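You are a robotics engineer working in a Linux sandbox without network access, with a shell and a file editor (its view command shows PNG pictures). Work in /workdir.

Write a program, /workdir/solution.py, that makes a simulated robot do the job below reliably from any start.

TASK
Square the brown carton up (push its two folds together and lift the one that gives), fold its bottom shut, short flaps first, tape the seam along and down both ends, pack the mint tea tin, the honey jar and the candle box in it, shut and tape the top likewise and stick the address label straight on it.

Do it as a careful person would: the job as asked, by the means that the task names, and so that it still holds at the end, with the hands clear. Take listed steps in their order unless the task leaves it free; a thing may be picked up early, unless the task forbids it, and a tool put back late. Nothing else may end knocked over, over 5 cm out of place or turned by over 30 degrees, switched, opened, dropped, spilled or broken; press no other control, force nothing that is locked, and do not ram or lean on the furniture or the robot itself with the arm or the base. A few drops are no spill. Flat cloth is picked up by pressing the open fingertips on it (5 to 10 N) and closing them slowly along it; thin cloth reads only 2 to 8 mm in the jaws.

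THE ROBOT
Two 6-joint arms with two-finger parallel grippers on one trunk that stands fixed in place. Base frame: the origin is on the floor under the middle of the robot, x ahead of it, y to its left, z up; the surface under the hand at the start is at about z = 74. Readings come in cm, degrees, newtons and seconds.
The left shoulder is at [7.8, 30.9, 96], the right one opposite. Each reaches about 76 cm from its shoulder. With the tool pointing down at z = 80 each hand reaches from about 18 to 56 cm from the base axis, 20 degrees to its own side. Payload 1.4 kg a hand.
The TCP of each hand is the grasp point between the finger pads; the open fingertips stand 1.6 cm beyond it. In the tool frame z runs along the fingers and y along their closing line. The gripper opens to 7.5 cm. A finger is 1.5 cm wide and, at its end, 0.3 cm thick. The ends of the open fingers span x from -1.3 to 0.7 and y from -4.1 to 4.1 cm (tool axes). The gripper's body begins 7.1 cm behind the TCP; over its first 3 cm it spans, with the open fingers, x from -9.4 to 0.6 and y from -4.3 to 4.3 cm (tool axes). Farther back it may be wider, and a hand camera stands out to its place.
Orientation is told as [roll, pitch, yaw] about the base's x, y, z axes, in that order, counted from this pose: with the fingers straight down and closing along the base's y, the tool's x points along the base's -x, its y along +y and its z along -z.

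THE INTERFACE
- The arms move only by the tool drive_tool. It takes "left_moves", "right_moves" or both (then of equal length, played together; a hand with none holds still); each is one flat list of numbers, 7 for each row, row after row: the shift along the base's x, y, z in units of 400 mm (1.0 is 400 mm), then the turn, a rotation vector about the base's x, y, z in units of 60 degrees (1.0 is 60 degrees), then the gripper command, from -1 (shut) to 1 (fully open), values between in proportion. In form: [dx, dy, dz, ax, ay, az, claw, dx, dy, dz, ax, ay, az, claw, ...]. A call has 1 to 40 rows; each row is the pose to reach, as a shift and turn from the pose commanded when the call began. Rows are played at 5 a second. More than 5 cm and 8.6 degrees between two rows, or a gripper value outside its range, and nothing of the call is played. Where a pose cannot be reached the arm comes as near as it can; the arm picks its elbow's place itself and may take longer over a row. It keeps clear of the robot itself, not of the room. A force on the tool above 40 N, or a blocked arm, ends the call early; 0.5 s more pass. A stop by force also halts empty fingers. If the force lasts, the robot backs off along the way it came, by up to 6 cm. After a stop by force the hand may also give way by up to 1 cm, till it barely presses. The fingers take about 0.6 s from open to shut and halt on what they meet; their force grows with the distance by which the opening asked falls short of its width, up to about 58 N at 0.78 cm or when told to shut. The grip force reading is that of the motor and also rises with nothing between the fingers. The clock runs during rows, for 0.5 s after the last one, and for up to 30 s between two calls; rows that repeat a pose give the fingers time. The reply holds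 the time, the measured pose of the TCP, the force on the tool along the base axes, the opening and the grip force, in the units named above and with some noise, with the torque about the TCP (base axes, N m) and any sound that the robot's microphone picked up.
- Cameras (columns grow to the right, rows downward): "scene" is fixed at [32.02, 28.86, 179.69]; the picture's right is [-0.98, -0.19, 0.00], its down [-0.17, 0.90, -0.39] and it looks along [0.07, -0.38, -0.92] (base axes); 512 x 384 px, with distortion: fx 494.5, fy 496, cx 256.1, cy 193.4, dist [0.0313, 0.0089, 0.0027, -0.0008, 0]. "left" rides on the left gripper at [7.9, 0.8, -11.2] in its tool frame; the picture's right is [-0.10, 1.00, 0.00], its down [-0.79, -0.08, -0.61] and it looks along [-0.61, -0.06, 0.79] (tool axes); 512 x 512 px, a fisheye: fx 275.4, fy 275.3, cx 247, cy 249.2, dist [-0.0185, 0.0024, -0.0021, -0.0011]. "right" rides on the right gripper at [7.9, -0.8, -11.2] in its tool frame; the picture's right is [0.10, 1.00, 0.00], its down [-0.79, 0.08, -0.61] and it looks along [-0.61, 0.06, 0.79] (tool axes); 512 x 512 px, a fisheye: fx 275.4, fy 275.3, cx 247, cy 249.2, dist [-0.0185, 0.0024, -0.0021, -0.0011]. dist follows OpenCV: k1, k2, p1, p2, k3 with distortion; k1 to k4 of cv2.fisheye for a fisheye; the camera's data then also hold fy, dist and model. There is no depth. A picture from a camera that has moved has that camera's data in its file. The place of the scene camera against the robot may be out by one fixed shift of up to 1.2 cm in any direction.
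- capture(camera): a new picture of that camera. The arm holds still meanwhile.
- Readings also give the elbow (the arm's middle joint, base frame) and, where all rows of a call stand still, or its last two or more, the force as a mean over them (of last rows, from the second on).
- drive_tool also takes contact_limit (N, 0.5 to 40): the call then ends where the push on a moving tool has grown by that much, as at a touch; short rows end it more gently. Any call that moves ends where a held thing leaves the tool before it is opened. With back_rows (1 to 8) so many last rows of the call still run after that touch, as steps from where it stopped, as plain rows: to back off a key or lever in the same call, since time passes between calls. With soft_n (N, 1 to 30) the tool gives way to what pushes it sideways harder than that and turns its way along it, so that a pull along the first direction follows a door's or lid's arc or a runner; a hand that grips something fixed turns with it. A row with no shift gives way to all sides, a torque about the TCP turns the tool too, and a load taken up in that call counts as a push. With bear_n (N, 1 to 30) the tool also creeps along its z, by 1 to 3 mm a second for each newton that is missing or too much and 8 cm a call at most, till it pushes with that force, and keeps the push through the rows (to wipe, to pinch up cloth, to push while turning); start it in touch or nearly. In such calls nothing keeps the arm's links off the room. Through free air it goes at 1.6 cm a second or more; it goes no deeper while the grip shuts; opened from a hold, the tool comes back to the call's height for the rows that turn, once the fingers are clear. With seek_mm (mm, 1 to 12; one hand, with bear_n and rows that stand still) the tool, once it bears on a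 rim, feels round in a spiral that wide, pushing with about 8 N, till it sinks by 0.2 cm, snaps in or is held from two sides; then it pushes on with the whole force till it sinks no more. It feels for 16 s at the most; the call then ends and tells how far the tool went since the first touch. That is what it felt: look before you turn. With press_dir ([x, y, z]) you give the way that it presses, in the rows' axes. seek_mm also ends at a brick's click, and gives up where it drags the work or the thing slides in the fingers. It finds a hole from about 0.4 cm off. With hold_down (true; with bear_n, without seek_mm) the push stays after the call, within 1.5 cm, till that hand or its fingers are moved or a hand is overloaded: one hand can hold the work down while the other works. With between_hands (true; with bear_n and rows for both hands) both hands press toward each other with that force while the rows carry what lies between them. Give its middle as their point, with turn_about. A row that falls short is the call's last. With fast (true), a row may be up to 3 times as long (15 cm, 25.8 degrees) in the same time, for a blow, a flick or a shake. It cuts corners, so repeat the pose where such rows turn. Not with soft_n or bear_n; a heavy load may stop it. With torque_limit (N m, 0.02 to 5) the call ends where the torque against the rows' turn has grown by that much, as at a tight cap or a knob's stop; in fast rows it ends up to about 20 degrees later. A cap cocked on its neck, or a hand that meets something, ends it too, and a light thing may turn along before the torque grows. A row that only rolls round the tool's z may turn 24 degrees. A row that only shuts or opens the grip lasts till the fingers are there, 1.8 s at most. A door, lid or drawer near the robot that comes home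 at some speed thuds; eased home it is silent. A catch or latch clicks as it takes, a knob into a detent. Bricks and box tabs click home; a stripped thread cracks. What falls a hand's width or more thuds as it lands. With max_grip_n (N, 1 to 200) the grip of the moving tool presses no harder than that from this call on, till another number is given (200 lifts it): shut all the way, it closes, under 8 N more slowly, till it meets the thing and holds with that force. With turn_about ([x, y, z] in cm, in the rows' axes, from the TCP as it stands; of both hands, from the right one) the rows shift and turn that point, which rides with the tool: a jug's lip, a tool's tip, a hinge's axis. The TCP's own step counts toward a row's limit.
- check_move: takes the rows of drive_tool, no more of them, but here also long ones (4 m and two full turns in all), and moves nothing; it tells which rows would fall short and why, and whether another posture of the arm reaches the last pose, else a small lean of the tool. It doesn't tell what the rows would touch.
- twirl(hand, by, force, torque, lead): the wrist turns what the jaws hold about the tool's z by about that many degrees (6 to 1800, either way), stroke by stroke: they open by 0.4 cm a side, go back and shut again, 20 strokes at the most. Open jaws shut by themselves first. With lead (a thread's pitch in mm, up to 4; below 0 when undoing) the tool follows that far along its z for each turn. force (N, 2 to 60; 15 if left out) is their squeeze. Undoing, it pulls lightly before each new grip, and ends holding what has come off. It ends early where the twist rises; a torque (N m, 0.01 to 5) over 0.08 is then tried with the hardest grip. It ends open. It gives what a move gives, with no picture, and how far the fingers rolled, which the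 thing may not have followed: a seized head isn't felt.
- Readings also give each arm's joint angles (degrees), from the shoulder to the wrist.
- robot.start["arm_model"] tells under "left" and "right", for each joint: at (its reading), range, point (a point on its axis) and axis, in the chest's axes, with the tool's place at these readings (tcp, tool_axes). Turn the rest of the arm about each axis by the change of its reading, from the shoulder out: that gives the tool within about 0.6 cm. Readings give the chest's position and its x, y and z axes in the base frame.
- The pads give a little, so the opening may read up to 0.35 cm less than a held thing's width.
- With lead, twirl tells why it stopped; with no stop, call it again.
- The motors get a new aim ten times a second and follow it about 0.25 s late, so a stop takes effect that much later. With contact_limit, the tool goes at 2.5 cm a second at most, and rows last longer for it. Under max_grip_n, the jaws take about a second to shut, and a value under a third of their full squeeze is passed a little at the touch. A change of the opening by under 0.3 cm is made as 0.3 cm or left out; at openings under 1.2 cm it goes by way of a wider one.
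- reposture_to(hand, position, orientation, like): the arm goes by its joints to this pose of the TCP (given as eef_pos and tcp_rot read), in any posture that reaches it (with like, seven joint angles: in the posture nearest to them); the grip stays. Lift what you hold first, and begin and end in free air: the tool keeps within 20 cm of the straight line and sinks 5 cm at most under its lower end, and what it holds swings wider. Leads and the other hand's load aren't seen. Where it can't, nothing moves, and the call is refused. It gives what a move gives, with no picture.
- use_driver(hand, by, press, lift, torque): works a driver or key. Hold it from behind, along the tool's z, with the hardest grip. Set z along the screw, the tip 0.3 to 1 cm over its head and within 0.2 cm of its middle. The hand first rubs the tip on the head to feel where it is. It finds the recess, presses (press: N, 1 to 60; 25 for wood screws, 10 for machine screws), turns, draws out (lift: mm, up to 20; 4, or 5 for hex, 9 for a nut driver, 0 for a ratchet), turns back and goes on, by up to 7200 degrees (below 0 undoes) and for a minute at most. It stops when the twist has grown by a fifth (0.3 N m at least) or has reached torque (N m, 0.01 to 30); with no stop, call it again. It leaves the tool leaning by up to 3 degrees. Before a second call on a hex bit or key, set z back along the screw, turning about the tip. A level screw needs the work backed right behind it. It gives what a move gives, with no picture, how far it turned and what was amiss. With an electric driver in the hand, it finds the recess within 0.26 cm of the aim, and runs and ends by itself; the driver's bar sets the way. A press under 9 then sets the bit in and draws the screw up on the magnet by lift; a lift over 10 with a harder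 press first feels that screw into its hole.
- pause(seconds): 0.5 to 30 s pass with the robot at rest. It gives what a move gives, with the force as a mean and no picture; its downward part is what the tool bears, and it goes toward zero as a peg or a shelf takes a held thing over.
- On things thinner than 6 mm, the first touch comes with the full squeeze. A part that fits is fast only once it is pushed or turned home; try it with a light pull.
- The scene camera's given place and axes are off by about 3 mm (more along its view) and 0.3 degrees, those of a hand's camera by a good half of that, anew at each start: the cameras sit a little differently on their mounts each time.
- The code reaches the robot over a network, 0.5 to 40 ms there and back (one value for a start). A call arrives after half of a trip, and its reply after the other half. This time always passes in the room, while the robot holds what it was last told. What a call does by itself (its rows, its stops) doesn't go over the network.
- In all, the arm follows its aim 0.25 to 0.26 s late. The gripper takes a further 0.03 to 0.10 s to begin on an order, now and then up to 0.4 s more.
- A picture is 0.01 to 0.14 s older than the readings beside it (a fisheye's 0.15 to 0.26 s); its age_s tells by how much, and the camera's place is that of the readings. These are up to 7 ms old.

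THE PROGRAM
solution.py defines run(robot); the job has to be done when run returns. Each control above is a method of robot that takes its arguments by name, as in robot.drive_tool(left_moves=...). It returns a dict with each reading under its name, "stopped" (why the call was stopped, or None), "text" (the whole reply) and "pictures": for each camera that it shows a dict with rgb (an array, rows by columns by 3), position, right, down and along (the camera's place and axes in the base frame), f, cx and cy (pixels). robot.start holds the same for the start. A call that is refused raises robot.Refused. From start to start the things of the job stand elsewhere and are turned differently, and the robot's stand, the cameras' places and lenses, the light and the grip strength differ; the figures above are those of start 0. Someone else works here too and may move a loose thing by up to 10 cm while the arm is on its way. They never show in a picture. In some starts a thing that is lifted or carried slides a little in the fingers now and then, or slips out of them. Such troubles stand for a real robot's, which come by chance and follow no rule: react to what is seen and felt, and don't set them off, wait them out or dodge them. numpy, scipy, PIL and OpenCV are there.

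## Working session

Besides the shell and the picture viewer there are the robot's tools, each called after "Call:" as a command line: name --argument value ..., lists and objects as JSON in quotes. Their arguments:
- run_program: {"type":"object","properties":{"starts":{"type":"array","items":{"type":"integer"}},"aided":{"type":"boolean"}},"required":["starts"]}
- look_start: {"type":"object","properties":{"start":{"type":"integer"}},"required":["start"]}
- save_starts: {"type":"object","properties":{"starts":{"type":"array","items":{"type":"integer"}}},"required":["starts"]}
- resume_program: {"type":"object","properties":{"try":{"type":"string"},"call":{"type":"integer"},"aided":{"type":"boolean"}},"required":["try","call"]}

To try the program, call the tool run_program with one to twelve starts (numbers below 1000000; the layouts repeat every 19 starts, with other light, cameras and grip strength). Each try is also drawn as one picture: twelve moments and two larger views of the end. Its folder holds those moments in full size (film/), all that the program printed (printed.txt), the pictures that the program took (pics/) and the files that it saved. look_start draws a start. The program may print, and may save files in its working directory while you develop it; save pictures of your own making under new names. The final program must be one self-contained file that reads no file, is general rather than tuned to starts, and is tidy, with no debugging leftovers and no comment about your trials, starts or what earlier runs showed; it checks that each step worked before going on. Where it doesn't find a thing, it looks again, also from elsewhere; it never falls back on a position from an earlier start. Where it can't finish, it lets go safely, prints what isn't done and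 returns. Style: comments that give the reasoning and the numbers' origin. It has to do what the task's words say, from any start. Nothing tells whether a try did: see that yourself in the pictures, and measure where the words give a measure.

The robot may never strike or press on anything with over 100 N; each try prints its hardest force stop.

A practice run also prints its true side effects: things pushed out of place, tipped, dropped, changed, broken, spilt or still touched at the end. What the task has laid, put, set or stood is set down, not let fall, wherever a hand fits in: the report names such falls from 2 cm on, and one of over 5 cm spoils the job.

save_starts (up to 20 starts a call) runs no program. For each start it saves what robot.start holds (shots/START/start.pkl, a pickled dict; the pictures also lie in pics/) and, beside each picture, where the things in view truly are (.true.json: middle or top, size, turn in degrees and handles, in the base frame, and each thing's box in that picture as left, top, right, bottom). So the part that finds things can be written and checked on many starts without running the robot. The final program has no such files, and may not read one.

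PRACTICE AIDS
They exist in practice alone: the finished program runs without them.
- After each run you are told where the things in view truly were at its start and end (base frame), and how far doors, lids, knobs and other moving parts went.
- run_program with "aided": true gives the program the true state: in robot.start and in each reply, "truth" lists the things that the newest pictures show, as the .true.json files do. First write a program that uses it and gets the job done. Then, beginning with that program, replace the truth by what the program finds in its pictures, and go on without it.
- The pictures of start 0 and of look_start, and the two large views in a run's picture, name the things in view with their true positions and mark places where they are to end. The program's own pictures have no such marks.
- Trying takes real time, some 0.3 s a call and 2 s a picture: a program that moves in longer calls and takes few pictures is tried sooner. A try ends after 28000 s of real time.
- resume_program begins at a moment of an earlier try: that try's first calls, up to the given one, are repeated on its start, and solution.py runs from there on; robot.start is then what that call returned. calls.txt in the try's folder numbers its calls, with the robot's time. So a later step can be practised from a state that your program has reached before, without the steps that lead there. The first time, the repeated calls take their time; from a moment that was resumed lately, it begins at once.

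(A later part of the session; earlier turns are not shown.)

```bash
cd /workdir && ls && wc -l p/*.py && cat p/k_tape.py
```

```text
a.txt
b.txt
ba.py
ba2.py
ba3.py
ba4.py
ba5.py
build.py
cal
cal.py
data.py
dd.sh
dry.py
e.py
e1.py
e2.py
e3.py
e4.py
ed.py
fake.py
fitf.py
fitm.py
fl2.py
fl_data.py
fl_test.py
flaps.pkl
flcases.pkl
i_square_clasp.bak
last.sh
lay.py
lg.sh
lo.sh
lq.sh
lr.sh
mont.py
op.py
over.py
p
p_bak102
p_bak_ctx7
p_bak_ctx8
ph.sh
pics
plot.py
q1.py
q2.py
q3.py
q4.py
q5.py
runs
s1.py
short.sh
shots
sight.pkl
sight102.pkl
sk.sh
sm.sh
sol.py
solution.py
src
st.py
start0
statics.py
t.py
t1.py
t10.py
t11.py
t12.py
t13.py
t14.py
t2.py
t3.py
t4.py
t5.py
t6.py
t7.py
t8.py
t9.py
v
x1.py
x2.py
xw.py
zoom.py
   222 p/a_base.py
   270 p/b_robot.py
   300 p/c_plan.py
    92 p/d_calib.py
   174 p/e_things.py
   164 p/f_see.py
   168 p/g_bench.py
   121 p/h_gun.py
   405 p/i_square.py
   155 p/j_flaps.py
   251 p/k_tape.py
   117 p/l_pack.py
    89 p/m_label.py
   114 p/n_run.py
   105 p/z_dev.py
  2747 total
# ---------------------------------------------------------------- taping

TOP, END, ROLLER_RADIUS = HEIGHT / 2 + BOARD, LENGTH / 2 + BOARD / 2, 1.2


@dataclass
class Face:
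    """A face of the shut carton as the roller runs over it, in the carton's frame."""
    way: np.ndarray
    inward: np.ndarray
    height: float          # from the carton's middle
    edge: float            # where it ends, along the way
    leans: tuple           # places along the way, and the gun's lean there: 90 is upright, 0 with the handle level to the left

    def spot(self, along, off=0.0):
        """The roller's middle and the gun's lean."""
        return self.way * along - self.inward * (self.height + ROLLER_RADIUS + off), np.interp(along, *self.leans)


# The roll touches a face once the handle trails by 41 degrees; the wrist does not have the range for much less than that.
RIGHT_END = Face(Z, -X, END, TOP, ((0.5, 5), (124, 118)))
SEAM = Face(-X, -Z, TOP, END, ((-11, -7, -2, 4, 9.5), (118, 100, 95, 70, 38)))
LEFT_END = Face(-Z, X, END, math.inf, ((0,), (36,)))
HANDOVER, TAPE_END, CUT_LEAN = -2, 1.5, 55
READY, SIGHTING = (vec(15.5, 0, 10.5), 102), (vec(15.5, 0, 7.5), 110)
FIRST_HALF = [RIGHT_END.spot(-2.8, 2.6), RIGHT_END.spot(TOP), SEAM.spot(HANDOVER + 1)]
SECOND_HALF = [SEAM.spot(HANDOVER), SEAM.spot(4), SEAM.spot(END), LEFT_END.spot(-TOP, 1), LEFT_END.spot(TAPE_END), (LEFT_END.spot(TAPE_END, 1)[0], CUT_LEAN)]
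WAY_BACK = [(vec(-16, 0, 10), 60), (vec(-4, 0, 10.5), 76), (vec(9, 0, 10), 95)]


def gun_pose(carton, point, lean):
    R, (g, G) = carton.R @ ry(lean) @ rx(90), WORK_GRIPS[carton.under]
    return carton.at(*point) + R @ (g - ROLLER), R @ G


def work_place(bench, carton, room):
    """A place where the carton can be folded and taped: the stroke takes nearly all the range of the right wrist."""
    arm, space = bench.right, Space(BODY + boxes_of(bench.others('carton', GUN.name)))
    held, arm.held = arm.held, in_hand(GUN_BALLS, *WORK_GRIPS[carton.under])
    wish, give = (38, -21, -56), (1.5, 3, 3)

    def awkward(places):
        cartons = replace(carton, x=places[:, 0], y=places[:, 1], yaw=places[:, 2])
        # The left arm holds the carton from the far side, and must not have to reach across the right hand's way.
        beyond = dot(ARM_BASES[1][0] - cartons.at(), cartons.R[..., 1])
        total = norm((places - wish) / give) ** 2 + np.maximum(1 - beyond, 0) ** 2 / 2
        for spot in [READY, *FIRST_HALF[:2], *SECOND_HALF[2:]]:
            total = posture_cost(arm, *gun_pose(cartons, *spot), HANDLE_WIDTH, space, total, room=2.5, keep=150)
        return total - norm((places - wish) / give) ** 2

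    place = bench.best_place(carton, wish, give, np.vstack([balls(rectangle(0, 0, 0, LENGTH, WIDTH, 4)[:, 0], 3), room]), awkward)
    arm.held = held
    return place


class Stroke:
    """The tape gun on its way over the carton.

    At the roller the arm yields a centimetre to each newton, and the tape drags with 2 to 6 N. So the gun goes in short
    steps, each of which makes up for the lag and the drift of the last, and it feels where the edges are.
    """

    def __init__(self, bench):
        self.rig, self.arm, self.carton = bench.rig, bench.right, bench.carton
        self.face, self.lean, self.aside, self.drag = RIGHT_END, READY[1], 0.0, 1.2
        self.veer = 0.0      # how far the roller is to be beside the seam at the left end
        self.bench = bench  # DEV

    @property
    def roller(self):
        (p, R), (_, g, G) = self.arm.pose, self.arm.cargo
        return (p + R @ ((ROLLER - g) @ G) - self.carton.at()) @ self.carton.R

    def go(self, point, lean, press=0.0, pull=0.0, **options):
        track = self.veer * np.clip(-point[0] / END, 0, 1)
        p, R = gun_pose(self.carton, point + (track + self.aside) * Y, lean)
        force = self.carton.R @ (self.face.inward * press + self.face.way * pull)
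        self.rig.move(self.arm, (p, R, np.r_[force, np.cross(self.carton.at(*point) - p, force)]), **options)
        self.lean, self.aside = lean, np.clip(self.aside + 0.6 * (track - self.roller[1]), -2.5, 2.5)
        show_roller(self, point, press, pull)  # DEV

    def land(self):
        """Drawn backward, the gun cuts the tape, so it has to be moving up when it first touches."""
        self.go(*RIGHT_END.spot(-2.8, 2.6), hold=2)
        self.go(*RIGHT_END.spot(-2, 0.5))
        self.go(*RIGHT_END.spot(-1), 3)

    def roll(self, until):
        """Rolls to this place on the face, or till the roller sinks over its edge. Returns how deep the face was felt to lie."""
        face = self.face
        aim, level = self.roller @ face.way, self.roller @ face.inward
        while self.roller @ face.way < until - 0.7:
            ending = self.roller @ face.way > face.edge - 2.8
            aim += 0.7 if ending else 1.5
            self.go(*face.spot(aim), 4 if ending else 5.5, self.drag)
            lag, depth = aim - self.roller @ face.way, self.roller @ face.inward
            if ending and depth > level + 0.9:
                break
            if lag > 4 or depth > 2 - face.height:
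                raise Trouble('the tape gun does not roll along the carton')
            self.drag, level = np.clip(self.drag + 0.7 * lag, -2, 8), level if ending else depth
        return level + ROLLER_RADIUS

    def roll_onto(self, face):
        """Rolls over the edge onto the next face. The roller leaps off there, and is brought back so that no part stays bare."""
        along = self.roll(self.face.edge + 4) + 1.7
        self.face, self.drag = face, max(self.drag, 1)
        pull = self.drag if self.roller @ face.way < along else 0
        for _ in range(4):
            self.go(*face.spot(along, 0.3), 0, pull)
            lag = along - self.roller @ face.way
            if abs(lag) < 0.6:
                break
            pull = np.clip(pull + 0.9 * lag, -2, 8)
        for press in (3, 5.5):
            self.go(*face.spot(along), press, max(pull, 0))

    def cut(self):
        """Leant far back over the tape, the gun cuts it about 2 cm behind the roller."""
        for lean in (44, CUT_LEAN):
            self.go(self.face.spot(self.roller @ self.face.way)[0], lean, 4)

    def leave(self):
        u, _, w = self.face.spot(self.roller @ self.face.way, 3)[0]
        self.go(vec(u, 0, w + 1), self.lean)
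        self.go(vec(u, 0, 10), np.clip(self.lean, 60, 115))
        self.go(*WAY_BACK[-1], step=2)


def steadying_pose(bench, spots, gap, above, low, high, wish):
    """A pose in which the left hand can press on the shut carton while the gun passes these spots.

    low, high and wish: its u and v, the way that it leans, how far, and its turn about the fingers.
    """
    left, right, carton = bench.left, bench.right, replace(bench.carton, near=90, far=90)
    space = bench.space('carton').plus([PLATFORM_BERTH], carton.boxes())
    for spot in spots:
        space = space.beside(right, right.solve(*gun_pose(carton, *spot))[0], HANDLE_WIDTH)

    def pose(x):
        return tip_at(carton.at(0, 0, TOP) + x[..., :2] @ carton.R.T[:2], carton.R @ rz(x[..., 2]) @ ry(-x[..., 3]) @ rz(x[..., 4]) @ DOWN)

    def cost(arm, x):
        total = 4 * norm((x - wish) / np.subtract(high, low)) ** 2 + strain(arm.solve(*raised(pose(x), above))[1])
        return posture_cost(arm, *pose(x), gap, space, total, keep=700)

    return pose(best_hand([left], cost, low, high, 'hold the carton for the tape gun')[1])


def sight_gun(view, carton, felt):
    """The carton where the right arm has to take it to be, so that the roller runs on the seam.

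    The view looks along the seam at the roller. felt: the roller's place by the arm's readings, which may be 2 cm out.
    """
    def tints(u, v, w):
        return view.read(view.tint, view.camera.project(carton.at() + point_of(u, v, w) @ carton.R.T))

    def tape(tints_beside):
        """How much deeper in colour than both its sides a band of the tape's width, 4.8 cm, is."""
        return np.min([(tints_beside(2 * side) - tints_beside(2.8 * side)) @ (0, 1, 1) for side in (-1, 1)], 0)

    lines, u = grid(np.arange(-2, 2, 0.05), np.arange(-0.14, 0.14, 0.005)), np.arange(-10, 4, 0.5)
    v = lines[:, :1] + lines[:, 1:] * (u + 6)
    crack = (np.minimum(tints(u, v - 0.3, TOP), tints(u, v + 0.3, TOP)) - tints(u, v, TOP))[..., 0]
    offset, slope = peak(lines, np.clip(np.maximum(crack, tape(lambda off: tints(u, v + off, TOP))), 0, 0.4).mean(1))
    spots = grid(np.arange(-4.5, 4.5, 0.1), np.arange(4, 9, 0.25))
    found = tape(lambda off: tints(felt[0], spots[:, :1] + off, spots[:, 1:] + np.linspace(-1, 1, 7))).mean(1)
    print('  SIGHT seam %.1f %.1f roller' % (offset, np.degrees(slope)), peak(spots, found), '%.2f' % found.max())  # DEV
    if found.max() < 0.25:
        raise Trouble("the tape gun's roller is not to be seen")
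    beside = peak(spots, found)[0] - offset - slope * (felt[0] + 6)
    x, y, _ = carton.at(0, felt[1] - beside - slope * felt[0])
    return replace(carton, x=x, y=y, yaw=carton.yaw + math.degrees(slope))


def tape_seam(bench, place):
    """Tapes up the right end, along the seam and down the left end, while the left hand holds flaps and carton."""
    rig, left, right = bench.rig, bench.left, bench.right

    def press(pose, gap, above):
        travel(rig, left, raised(pose, above), bench.space(), gap)
        rig.settle(left)
        # The fingers touch before they press, or the soft wrist would swing them aside.
        rig.move(left, *[(*pose, -force * Z) for force in range(0, 17, 2)], step=0.7, hold=2)
        if left.lag[2] > 1.5:
            raise Trouble('the long flaps do not go down')

    def lift():
        left.trim = np.zeros(6)
        rig.shift(left, 3 * Z)

    if bench.failures:
        with suppress(Trouble):
            return check_tape(bench)
    slide(bench, place, 1.4 - bench.failures / 8)
    park(rig, left, bench.space())
    move_gun(bench, bench.gun_place)
    take_gun(bench, lambda _: WORK_GRIPS[bench.carton.under])
    travel(rig, right, gun_pose(bench.carton, *READY), bench.space())
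    bench.view(left, bench.carton.at(4, 0, 6), bench.space(), Z - 1.3 * bench.carton.R[:, 0], 34)
    bench.look(bench.carton, left)
    # First the open hand presses on both long flaps, leant so that its camera looks along the seam between the fingers.
    on_flaps = steadying_pose(bench, FIRST_HALF[1:], 7, 6.5, (-7, -0.1, -10, 32, -1), (-5, 0.1, 10, 46, 1), (-6, 0, 0, 36, 0))
    beside_seam = steadying_pose(bench, SECOND_HALF + WAY_BACK[:2], 0, 4, (-8, 5.2, -120, 10, -180), (4, 6, 30, 75, 180), (-5, 5.5, -45, 30, 0))
    press(on_flaps, 7, 6.5)
    travel(rig, right, gun_pose(bench.note(replace(bench.carton, near=90, far=90)), *SIGHTING), bench.space(), hold=3)
    stroke = Stroke(bench)
    stroke.carton = sight_gun(View(rig.capture('left'), rig), bench.carton, stroke.roller)
    Dev.pics[-1].sight = bench.carton, Stroke(bench).roller, true_roller(bench), right.pose; show_roller(stroke, SIGHTING[0], 0, 0)  # DEV
    try:
        stroke.land()
        stroke.roll_onto(SEAM)
        stroke.roll(HANDOVER)
        # The tape now holds the flaps. It would drag the carton along while the left hand makes way, so the gun stops pulling.
        stroke.go(*SEAM.spot(stroke.roller @ SEAM.way), 5.5)
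        lift()
        press(beside_seam, 0, 4)
        # Tape only sticks within 1.4 cm of the seam, and this far from the sighting the arm may be out to either side.
        stroke.veer = (0, 0.8, -0.6, 1.4, 0.4)[bench.failures]
        stroke.roll_onto(LEFT_END)
        stroke.roll(TAPE_END)
        stroke.cut()
    finally:
        # The carton is held until the gun is far off, so that tape that has not been cut tears instead of lifting it.
        stroke.leave()
        set_down(bench, right, bench.gun_place)
        lift()
    park(rig, left, bench.space())
    check_tape(bench)


def check_tape(bench):
    """Looks at the carton from above and from both ends. The tape is deeper in colour than the card beside it, or glares."""
    carton, space = replace(bench.carton, near=90, far=90), bench.space()
    park(bench.rig, bench.right, space)
    # The right camera cannot get round to face its end, and looks from the near side.
    looks = (bench.left, 3, (0, 0, 1), 30), (bench.left, -8, (-1.2, 0, 1), 30), (bench.right, 9, (1.3, -0.8, 0.8), 26)
    views = [View(bench.view(arm, carton.at(u, 0, 3), space, carton.R @ way, far), bench.rig) for arm, u, way, far in looks]
    carton = locate(views, carton, 6, 20, bench.others('carton'))[0]
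    parts = {'right end': grid([END], [3.5, 3, 2.5, 2]), 'seam': grid(np.arange(-10, 11), [TOP]), 'left end': grid([-END], [3.5, 3, 2.5, 2])}
    parts.update({'R': grid([END], np.arange(4, -4, -0.5)), 'L': grid([-END], np.arange(4, -4, -0.5))}); parts = dict(sorted(parts.items()))  # DEV
    for name, spots in parts.items():
        points = np.array([[carton.at(u, v, w) for v in (-4.5, -0.8, 0.8, 4.5)] for u, w in spots])
        seen = np.array([view.sees(points.reshape(-1, 3), carton.boxes()).reshape(-1, 4).min(1) for view in views])
        tints = np.array([view.read(view.tint, view.camera.project(points)) for view in views])
        shows = (((tints[:, :, [1, 2]] - tints[:, :, [0, 3]]) @ [(0, 0.7), (1, 0), (1, 0)]).min(2).max(2) * seen).max(0)
        print('  TAPE', name, ' '.join('%d' % v for v in 100 * shows), seen.mean(1))  # DEV
        if len(name) == 1: continue  # DEV
        if (shows < 0.1).sum() > 1:
            raise Trouble(f"the carton's {name} is not taped")
    bench.note(replace(carton, taped=True))
```

```bash
cd /workdir && cat s1.py && cat p/n_run.py && cat p/z_dev.py && cat sm.sh ph.sh sk.sh lq.sh
```

```text
DSTEPS = dict(zip('aside open square bottom tape over spread tin jar candles top tape2 label press back'.split(), [*STEPS.values(), put_gun_back]))
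def dev_steps(bench, first, last='back'):
    names = list(DSTEPS)
    for k in names[names.index(first):names.index(last) + 1]: attempt(bench, DSTEPS[k]); mark(bench, k)
    if last == 'back': withdraw(bench)
def dev_main(robot):
    bench = dev_survey(robot); mark(bench, 'survey'); dev_steps(bench, 'aside')
# ---------------------------------------------------------------- the job

def bottom_place(bench):
    # There has to be room for the carton to be sheared both ways, and behind it for a hand and for it to be tipped over.
    room = [grid([-15, 15], [-5, 5], [3, 20]), grid([-11, -4, 4, 11], [14], [0.1]), grid([-11, -4, 4, 11], [19], [13])]
    return work_place(bench, Carton(0, 0, 0), balls(np.vstack(room), 2))


def top_place(bench):
    room = rectangle(0, 0, 15, LENGTH + 8, WIDTH + 8, 4)[:, 0]
    return work_place(bench, Carton(0, 0, 0, under=90), balls(room, 4))


def square_up(bench):
    open_carton(bench)
    stand_up(bench, bottom_place(bench))
    set_square(bench)


def fold_short_bottom_flaps(bench):
    """They are bent far into the carton, so that they stay level and the long ones can pass over them."""
    bend_until(bench, SHORT, 156, lambda angles: angles >= 87)
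    return carry(bench, bottom_place(bench), [bench.left])


def fold_bottom(bench):
    if bench.carton.lying:
        square_up(bench)
    fold_shut(bench, fold_short_bottom_flaps)


def turn_over(bench):
    if not bench.carton.under:
        slide(bench, bottom_place(bench))
        tip_over(bench)
    stand_up(bench, packing_place(bench, bench.left))


def fold_top(bench):
    # From here on the fingers bear on the flaps over the goods, and need not keep clear of those.
    bench.note(replace(inspect(bench, (), *bench.rig.arms), contents=()))
    fold_shut(bench, fold_short_top_flaps)


def put_gun_back(bench):
    move_gun(bench, bench.homes[GUN.name])


STEPS = {'make room beside the carton': lambda bench: lay_gun_aside(bench, flat_place(bench)),
         'open the carton': open_carton,
         'square it up': square_up,
         'fold its bottom': fold_bottom,
         'tape its bottom': lambda bench: tape_seam(bench, bottom_place(bench)),
         'turn it over': turn_over,
         'spread its top flaps': spread_flaps,
         **{f'pack the {good.name}': lambda bench, name=good.name: pack(bench, name) for good in GOODS},
         'fold the top': fold_top,
         'tape the top': lambda bench: tape_seam(bench, top_place(bench)),
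         'lay the label on': lay_label,
         'press the label down': press_label}


def survey(robot):
    """Calibrates the arms and finds all things. If one is missing, it looks again from other sides."""
    rig = Rig(robot)
    cameras = calibration_views(rig)
    fit_rig(rig, cameras)
    for way in (Z, Z - 0.4 * X, Z + 0.4 * Y):
        bench = Bench(rig)
        try:
            cameras += bench.survey_pictures(way)
            bench.find_all(cameras)
            return bench
        except Trouble as trouble:
            print('  !! SURVEY', trouble)  # DEV
            last = trouble
    raise last


def attempt(bench, step):
    """Runs a step. Each step starts from what it sees, so after a failure it can be run again."""
    for bench.failures in range(5):
        try:
            if bench.failures:
                withdraw(bench)
            if bench.doubts:
                bench.settle_doubt(skew=8)
            if bench.failures and not bench.carton.lying and not bench.carton.taped:
                inspect(bench, LONG + SHORT, *bench.rig.arms)
            return step(bench)
        except Trouble as trouble:
            print('  !! RETRY', trouble, [f.name for f in traceback.extract_tb(trouble.__traceback__)][1:])  # DEV
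            last = trouble
    with suppress(Trouble):
        withdraw(bench)
    raise last


def run(robot):
    try:
        bench = survey(robot)
    except Trouble as trouble:
        print(f'Nothing is done: {trouble}.')
        return
    # The gun goes back even if the parcel could not be finished.
    for steps in STEPS, {'put the tape gun back': put_gun_back}:
        for number, step in enumerate(steps.values()):
            try:
                attempt(bench, step)
            except Trouble as trouble:
                print(f'Not done: {", ".join(list(steps)[number:])}. Reason: {trouble}.')
                break
    with suppress(Trouble):
        withdraw(bench)
# ---------------------------------------------------------------- DEV ONLY
import re, pickle, sys, time, contextlib, traceback, os
np.set_printoptions(precision=1, suppress=True, linewidth=200)
class Dev:
    n = 0; truth = {}; fresh = {}; pics = []; calls = 0; reply = {'text': ''}
def note_truth(reply):
    Dev.fresh = {t['name'].replace('brown carton ', ''): t for t in reply.get('truth', [])}; Dev.truth.update(Dev.fresh)
def fmt(v, d=1): return ' '.join(f'{x:.{d}f}' for x in v)
def flaps_text():
    T = Dev.fresh; sh = lambda k: ''.join(w[0].upper() if w == 'back' else w[0] for w in k.split()[:2])
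    out = [f"{sh(k)}={t['now']:.0f}" for k, t in sorted(T.items(), key=lambda k: k[0].split()[1:]) if 'now' in t and 'flap' in k and abs(t['now']) > 1.5 and not ('bottom' in k and abs(t['now'] - 90) < 0.5)]
    for k in ('left wall', 'right wall', 'back wall'):
        if k in T: out.append('th=%.0f' % (T[k]['now'] if k[0] != 'b' else 180 - T[k]['now'])); break
    if 'brown carton' in T: t = T['brown carton']; out.append(f"{fmt(t['centre'])} y{t['yaw']:.0f} t{t['tilt']}")
    return ' '.join(out)
class Spy:
    def __init__(s, robot): Dev.last = robot.start; s.r = robot; s.start = robot.start; s.Refused = robot.Refused; note_truth(robot.start)
    def __getattr__(s, k):
        def call(**kw):
            r = getattr(s.r, k)(**kw); Dev.n += 1
            if k != 'check_move': note_truth(r); Dev.reply = r
            if k == 'drive_tool': Dev.last = r
            return r
        return call
_drive, _capture = Rig.drive, Rig.capture
def drive(self, part, options):
    try: _drive(self, part, options)
    except Unreachable as e: Dev.reply = dict(Dev.last, text='', stopped='UNREACHABLE ' + re.sub(r'(, \d+)+|; another.*', '', str(e))); raise
    finally:
        extra = [l for l in Dev.reply['text'].split('\n') if not l.startswith(('clock', 'left_', 'right_', 'chest', 'left joints', 'right joints'))]
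        print(f'[{Dev.n}]', ' | '.join(f"{a.name[0]} {fmt(a.goal[0] + a.goal[1] @ TIP)} e {fmt(a.lag)} F {fmt(Dev.reply[a.name + '_force'], 0)}" + (f' gap {a.gap}' if abs(a.gap - a.grip) > 0.15 else '') for a in part[0]), '|', flaps_text(), *(['!!', Dev.reply['stopped'], *extra] if extra or Dev.reply['stopped'] else []))
def capture(self, name):
    c = _capture(self, name); c.truth = dict(Dev.truth); c.fresh = set(Dev.fresh); c.n = Dev.n; Dev.pics.append(c); return c
Rig.drive, Rig.capture = drive, capture
class Pickler(pickle.Pickler):
    def persistent_id(s, o):
        if isinstance(o, Spy): return 'robot'
        if isinstance(o, type) and o.__name__ in globals() and globals()[o.__name__] is o and o.__module__ == __name__: return 'class:' + o.__name__
def save(obj, path):
    with open(path, 'wb') as f: Pickler(f).dump(obj)
def load(path, robot=None):
    with open(path, 'rb') as f:
        u = pickle.Unpickler(f); u.persistent_load = lambda k: robot if k == 'robot' else globals()[k[6:]]; return u.load()
def resume(robot, pattern):
    import glob
    def off(f):
        b = load(f, robot)[0]; return sum(norm(a.reading[0] - robot.start[a.name + '_eef_pos']) for a in b.rig.arms)
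    f = min(glob.glob('/workdir/runs/' + pattern), key=off); print('RESUME', f, off(f)); bench, Dev.n, Dev.truth = load(f, robot); Dev.start = int(re.search(r'start(\d+)', f)[1])
    if not hasattr(bench, 'gun_place'): bench.gun_place = bench.things['tape gun']
    return bench
TRUE = {'mint tea tin': ('mint tea tin', 0, 90), 'honey jar': ('honey jar', 0, 1e-3), 'candle box': ('candle box', 0, 180), 'tray': ('gift tray', 0, 180), 'label': ('address label', 90, 360), 'label on the carton': ('address label', 90, 180), 'tape gun': ('red tape gun', 0, 360)}
def true_carton(T):
    for a, b in (('left wall', 'right wall'), ('brown carton', 'back wall')):
        if a in T and b in T and 'brown carton' in T: return (vec(*T[a]['centre']) + T[b]['centre']) / 2, T['brown carton']['yaw']
def error_of(t, T):
    if t.name == 'carton':
        c = true_carton(T)
        if c: return vec(*(t.at() - c[0]), wrap(t.yaw - c[1], 180))
    elif t.name in TRUE and TRUE[t.name][0] in T:
        k, dy, period = TRUE[t.name]; return vec(t.x - T[k]['centre'][0], t.y - T[k]['centre'][1], 0, wrap(t.yaw - T[k]['yaw'] - dy, period))
def report(bench, model, found, score, fits):
    e = error_of(found, Dev.truth); g = getattr(bench, 'gauge', 0)
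    print('  LOOK', found.name, fmt((found.x, found.y, found.yaw)), ('skew %.0f' % found.skew if found.name == 'carton' else ''), 'moved', fmt((found.x - model.x, found.y - model.y, found.yaw - model.yaw)), 'score %.2f' % score, *['(%.2f)' % f[1] for f in fits[1:]], 'err', '?' if e is None else fmt(e - g))
    for c in Dev.pics[-len(bench.views):]: c.found = found
def mark(bench, name):
    views, bench.views = bench.views, []; save((bench, Dev.n, Dev.truth), f'state_{name}.pkl'); bench.views = views
    print('MARK', name, 'call', Dev.n, 'cpu %.0f' % time.process_time(), 'clock', Dev.reply.get('clock') if isinstance(Dev.reply, dict) else '')
def dev_survey(robot):
    bench = survey(robot)
    E = {k: error_of(t, Dev.truth) for k, t in bench.things.items()}; E = {k: e for k, e in E.items() if e is not None}
    bench.gauge = np.median(list(E.values()), 0) * (1, 1, 0, 0) if E else 0
    print('gauge', bench.gauge, *[f'| {k[:3]} {fmt(e - bench.gauge)}' for k, e in E.items()])
    return bench
def run(robot):
    t = time.time()
    with open('out.txt', 'w', buffering=1) as f, contextlib.redirect_stdout(f):
        try: dev_main(Spy(robot))
        except Exception: traceback.print_exc(file=f); sys.stderr.write('EXC\n')
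    for c in Dev.pics: c.rgb = c.mask = None
    save(Dev.pics, 'pics.pkl'); print('wall', round(time.time() - t), 'cpu', round(time.process_time()))
def true_roller(bench):
    T = Dev.fresh; g = T.get('red tape gun'); c = bench.carton
    pair = next(((a, b) for a, b in (('left wall', 'right wall'), ('brown carton', 'back wall')) if a in T and b in T), None)
    if g is None or 'brown carton' not in T: return None
    R = rz(c.yaw + wrap(T['brown carton']['yaw'] - c.yaw, 180))
    if pair: mid = (vec(*T[pair[0]]['centre']) + T[pair[1]]['centre']) / 2
    else: d = vec(*T['brown carton']['centre']); s = np.sign((c.at() - d) @ R[:, 1]); mid = d + R @ vec(0.35, 7.63 * s, 0)
    G = bench.right.pose[1] @ WORK_GRIPS[c.under][1].T; a = unit(vec(*g['centre']) - g['handles'][0]); b = G @ unit(vec(9.36, 1.75, 0))
    return (vec(*g['centre']) + turned(np.degrees(np.cross(b, a))) @ G @ vec(14, -4.9, 0) - mid) @ R
def show_roller(stroke, want, press, pull):
    bench = stroke.bench; t = true_roller(bench); G = bench.carton.R.T @ bench.right.pose[1] @ WORK_GRIPS[bench.carton.under][1].T
    h = ' '.join(l[7:] for l in Dev.reply['text'].split('\n') if l.startswith('heard'))
    print(f'<{Dev.n}>', fmt(want[::2]), 'F', fmt((press, pull)), '| is', fmt(stroke.roller), 'L%.0f' % np.degrees(np.arctan2(-G[2, 0], G[0, 0])), 'a%.1f' % stroke.aside, '| T', '?' if t is None else fmt(t), h)
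_play = Rig.play
def trace(rows=3, every=0, cams=('scene',)):
    """plays in short calls, with pictures"""
    def play(self, all_rows, **o):
        n = len(next(iter(all_rows.values())))
        if not rows or len(all_rows) < Dev.trace_arms: return _play(self, all_rows, **o)
        for k, i in enumerate(range(0, n, rows)):
            _play(self, {a: own[i:i + rows] for a, own in all_rows.items()}, **o)
            if every and k % every == 0:
                for c in cams: self.capture(c)
    Rig.play = play
Dev.trace_arms = 2
#!/bin/bash
# sm.sh RUN [STARTS]: marks and retries
r=$(printf %03d $1); shift
for d in $(ls -d runs/${r}_start* | sort -V); do s=${d##*start}; if [ $# -gt 0 ] && [[ ! " $* " =~ " $s " ]]; then continue; fi
echo "== $s: $(grep -a "^MARK" $d/out.txt | awk '{printf "%s:%s ", $2, $4}')"
awk '/^\[[0-9]+\]/{n=$1} /^MARK/{m=$2} /RETRY|Error|^NOT DONE/{print "   ", m, n, substr($0, 1, 250)}' $d/out.txt | sed 's/  !! RETRY//; s/hand out of reach, approached as far as the arm can//' | head -${H:-8}
done
#!/bin/bash
# ph.sh RUN START FROMMARK TOMARK [nth]: the log between two marks
awk -v a="MARK $3 " -v b="MARK $4 " -v n=${5:-1} 'index($0,a)||(a=="MARK - "&&NR==1){on=1} on{ if(/^\[/){if(k++%n==0)print} else print} on&&index($0,b){exit}' runs/$(printf %03d $1)_start$2/out.txt | sed -E 's/      m/ m/g; s/ F -?[0-9]+ -?[0-9]+ -?[0-9]+//g; s/[lr]b=9[0-9] //g; s/th=8[789] //; s/ t90//; s/ (79.0|86.4) y/ y/; s/\| true.*//; s/-0\.0/0/g; s/ 0\.0/ 0/g' | cut -c1-${W:-150}
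#!/bin/bash
# sk.sh RUN START [nth stroke]: one stroke, compactly
awk -v k=${3:-1} '/hold the carton for/{h++} h>=2*k-1&&h<=2*k{ if(/^\[/){c=$(NF-4)" "$(NF-3)" "$(NF-1); if($2=="l")print $1,"left",$3,$4,$5,"e",$7,$8,$9,c} else if(/^</){print $0,c} else print; if(/RETRY|MARK/)exit}' runs/$(printf %03d $1)_start$2/out.txt | sed 's/      m/ m/g; s/hold the carton for the tape gun//; s/a rip[a-z ,]*/rip /; s/a snap[a-z ,]*/SNAP /' | cut -c1-${W:-125}
#!/bin/bash
W=400 ./lr.sh "$@" | sed -E 's/[lr]b=(9[0-9]|10[0-9]) //g; s/[fB]b=(89|9[01]) //g; s/th=8[789] //; s/ t90//; s/ (79.0|86.4) y/ y/; s/\| true.*//; s/-0\.0/0/g; s/ 0\.0/ 0/g' | cut -c1-${WW:-150}
```

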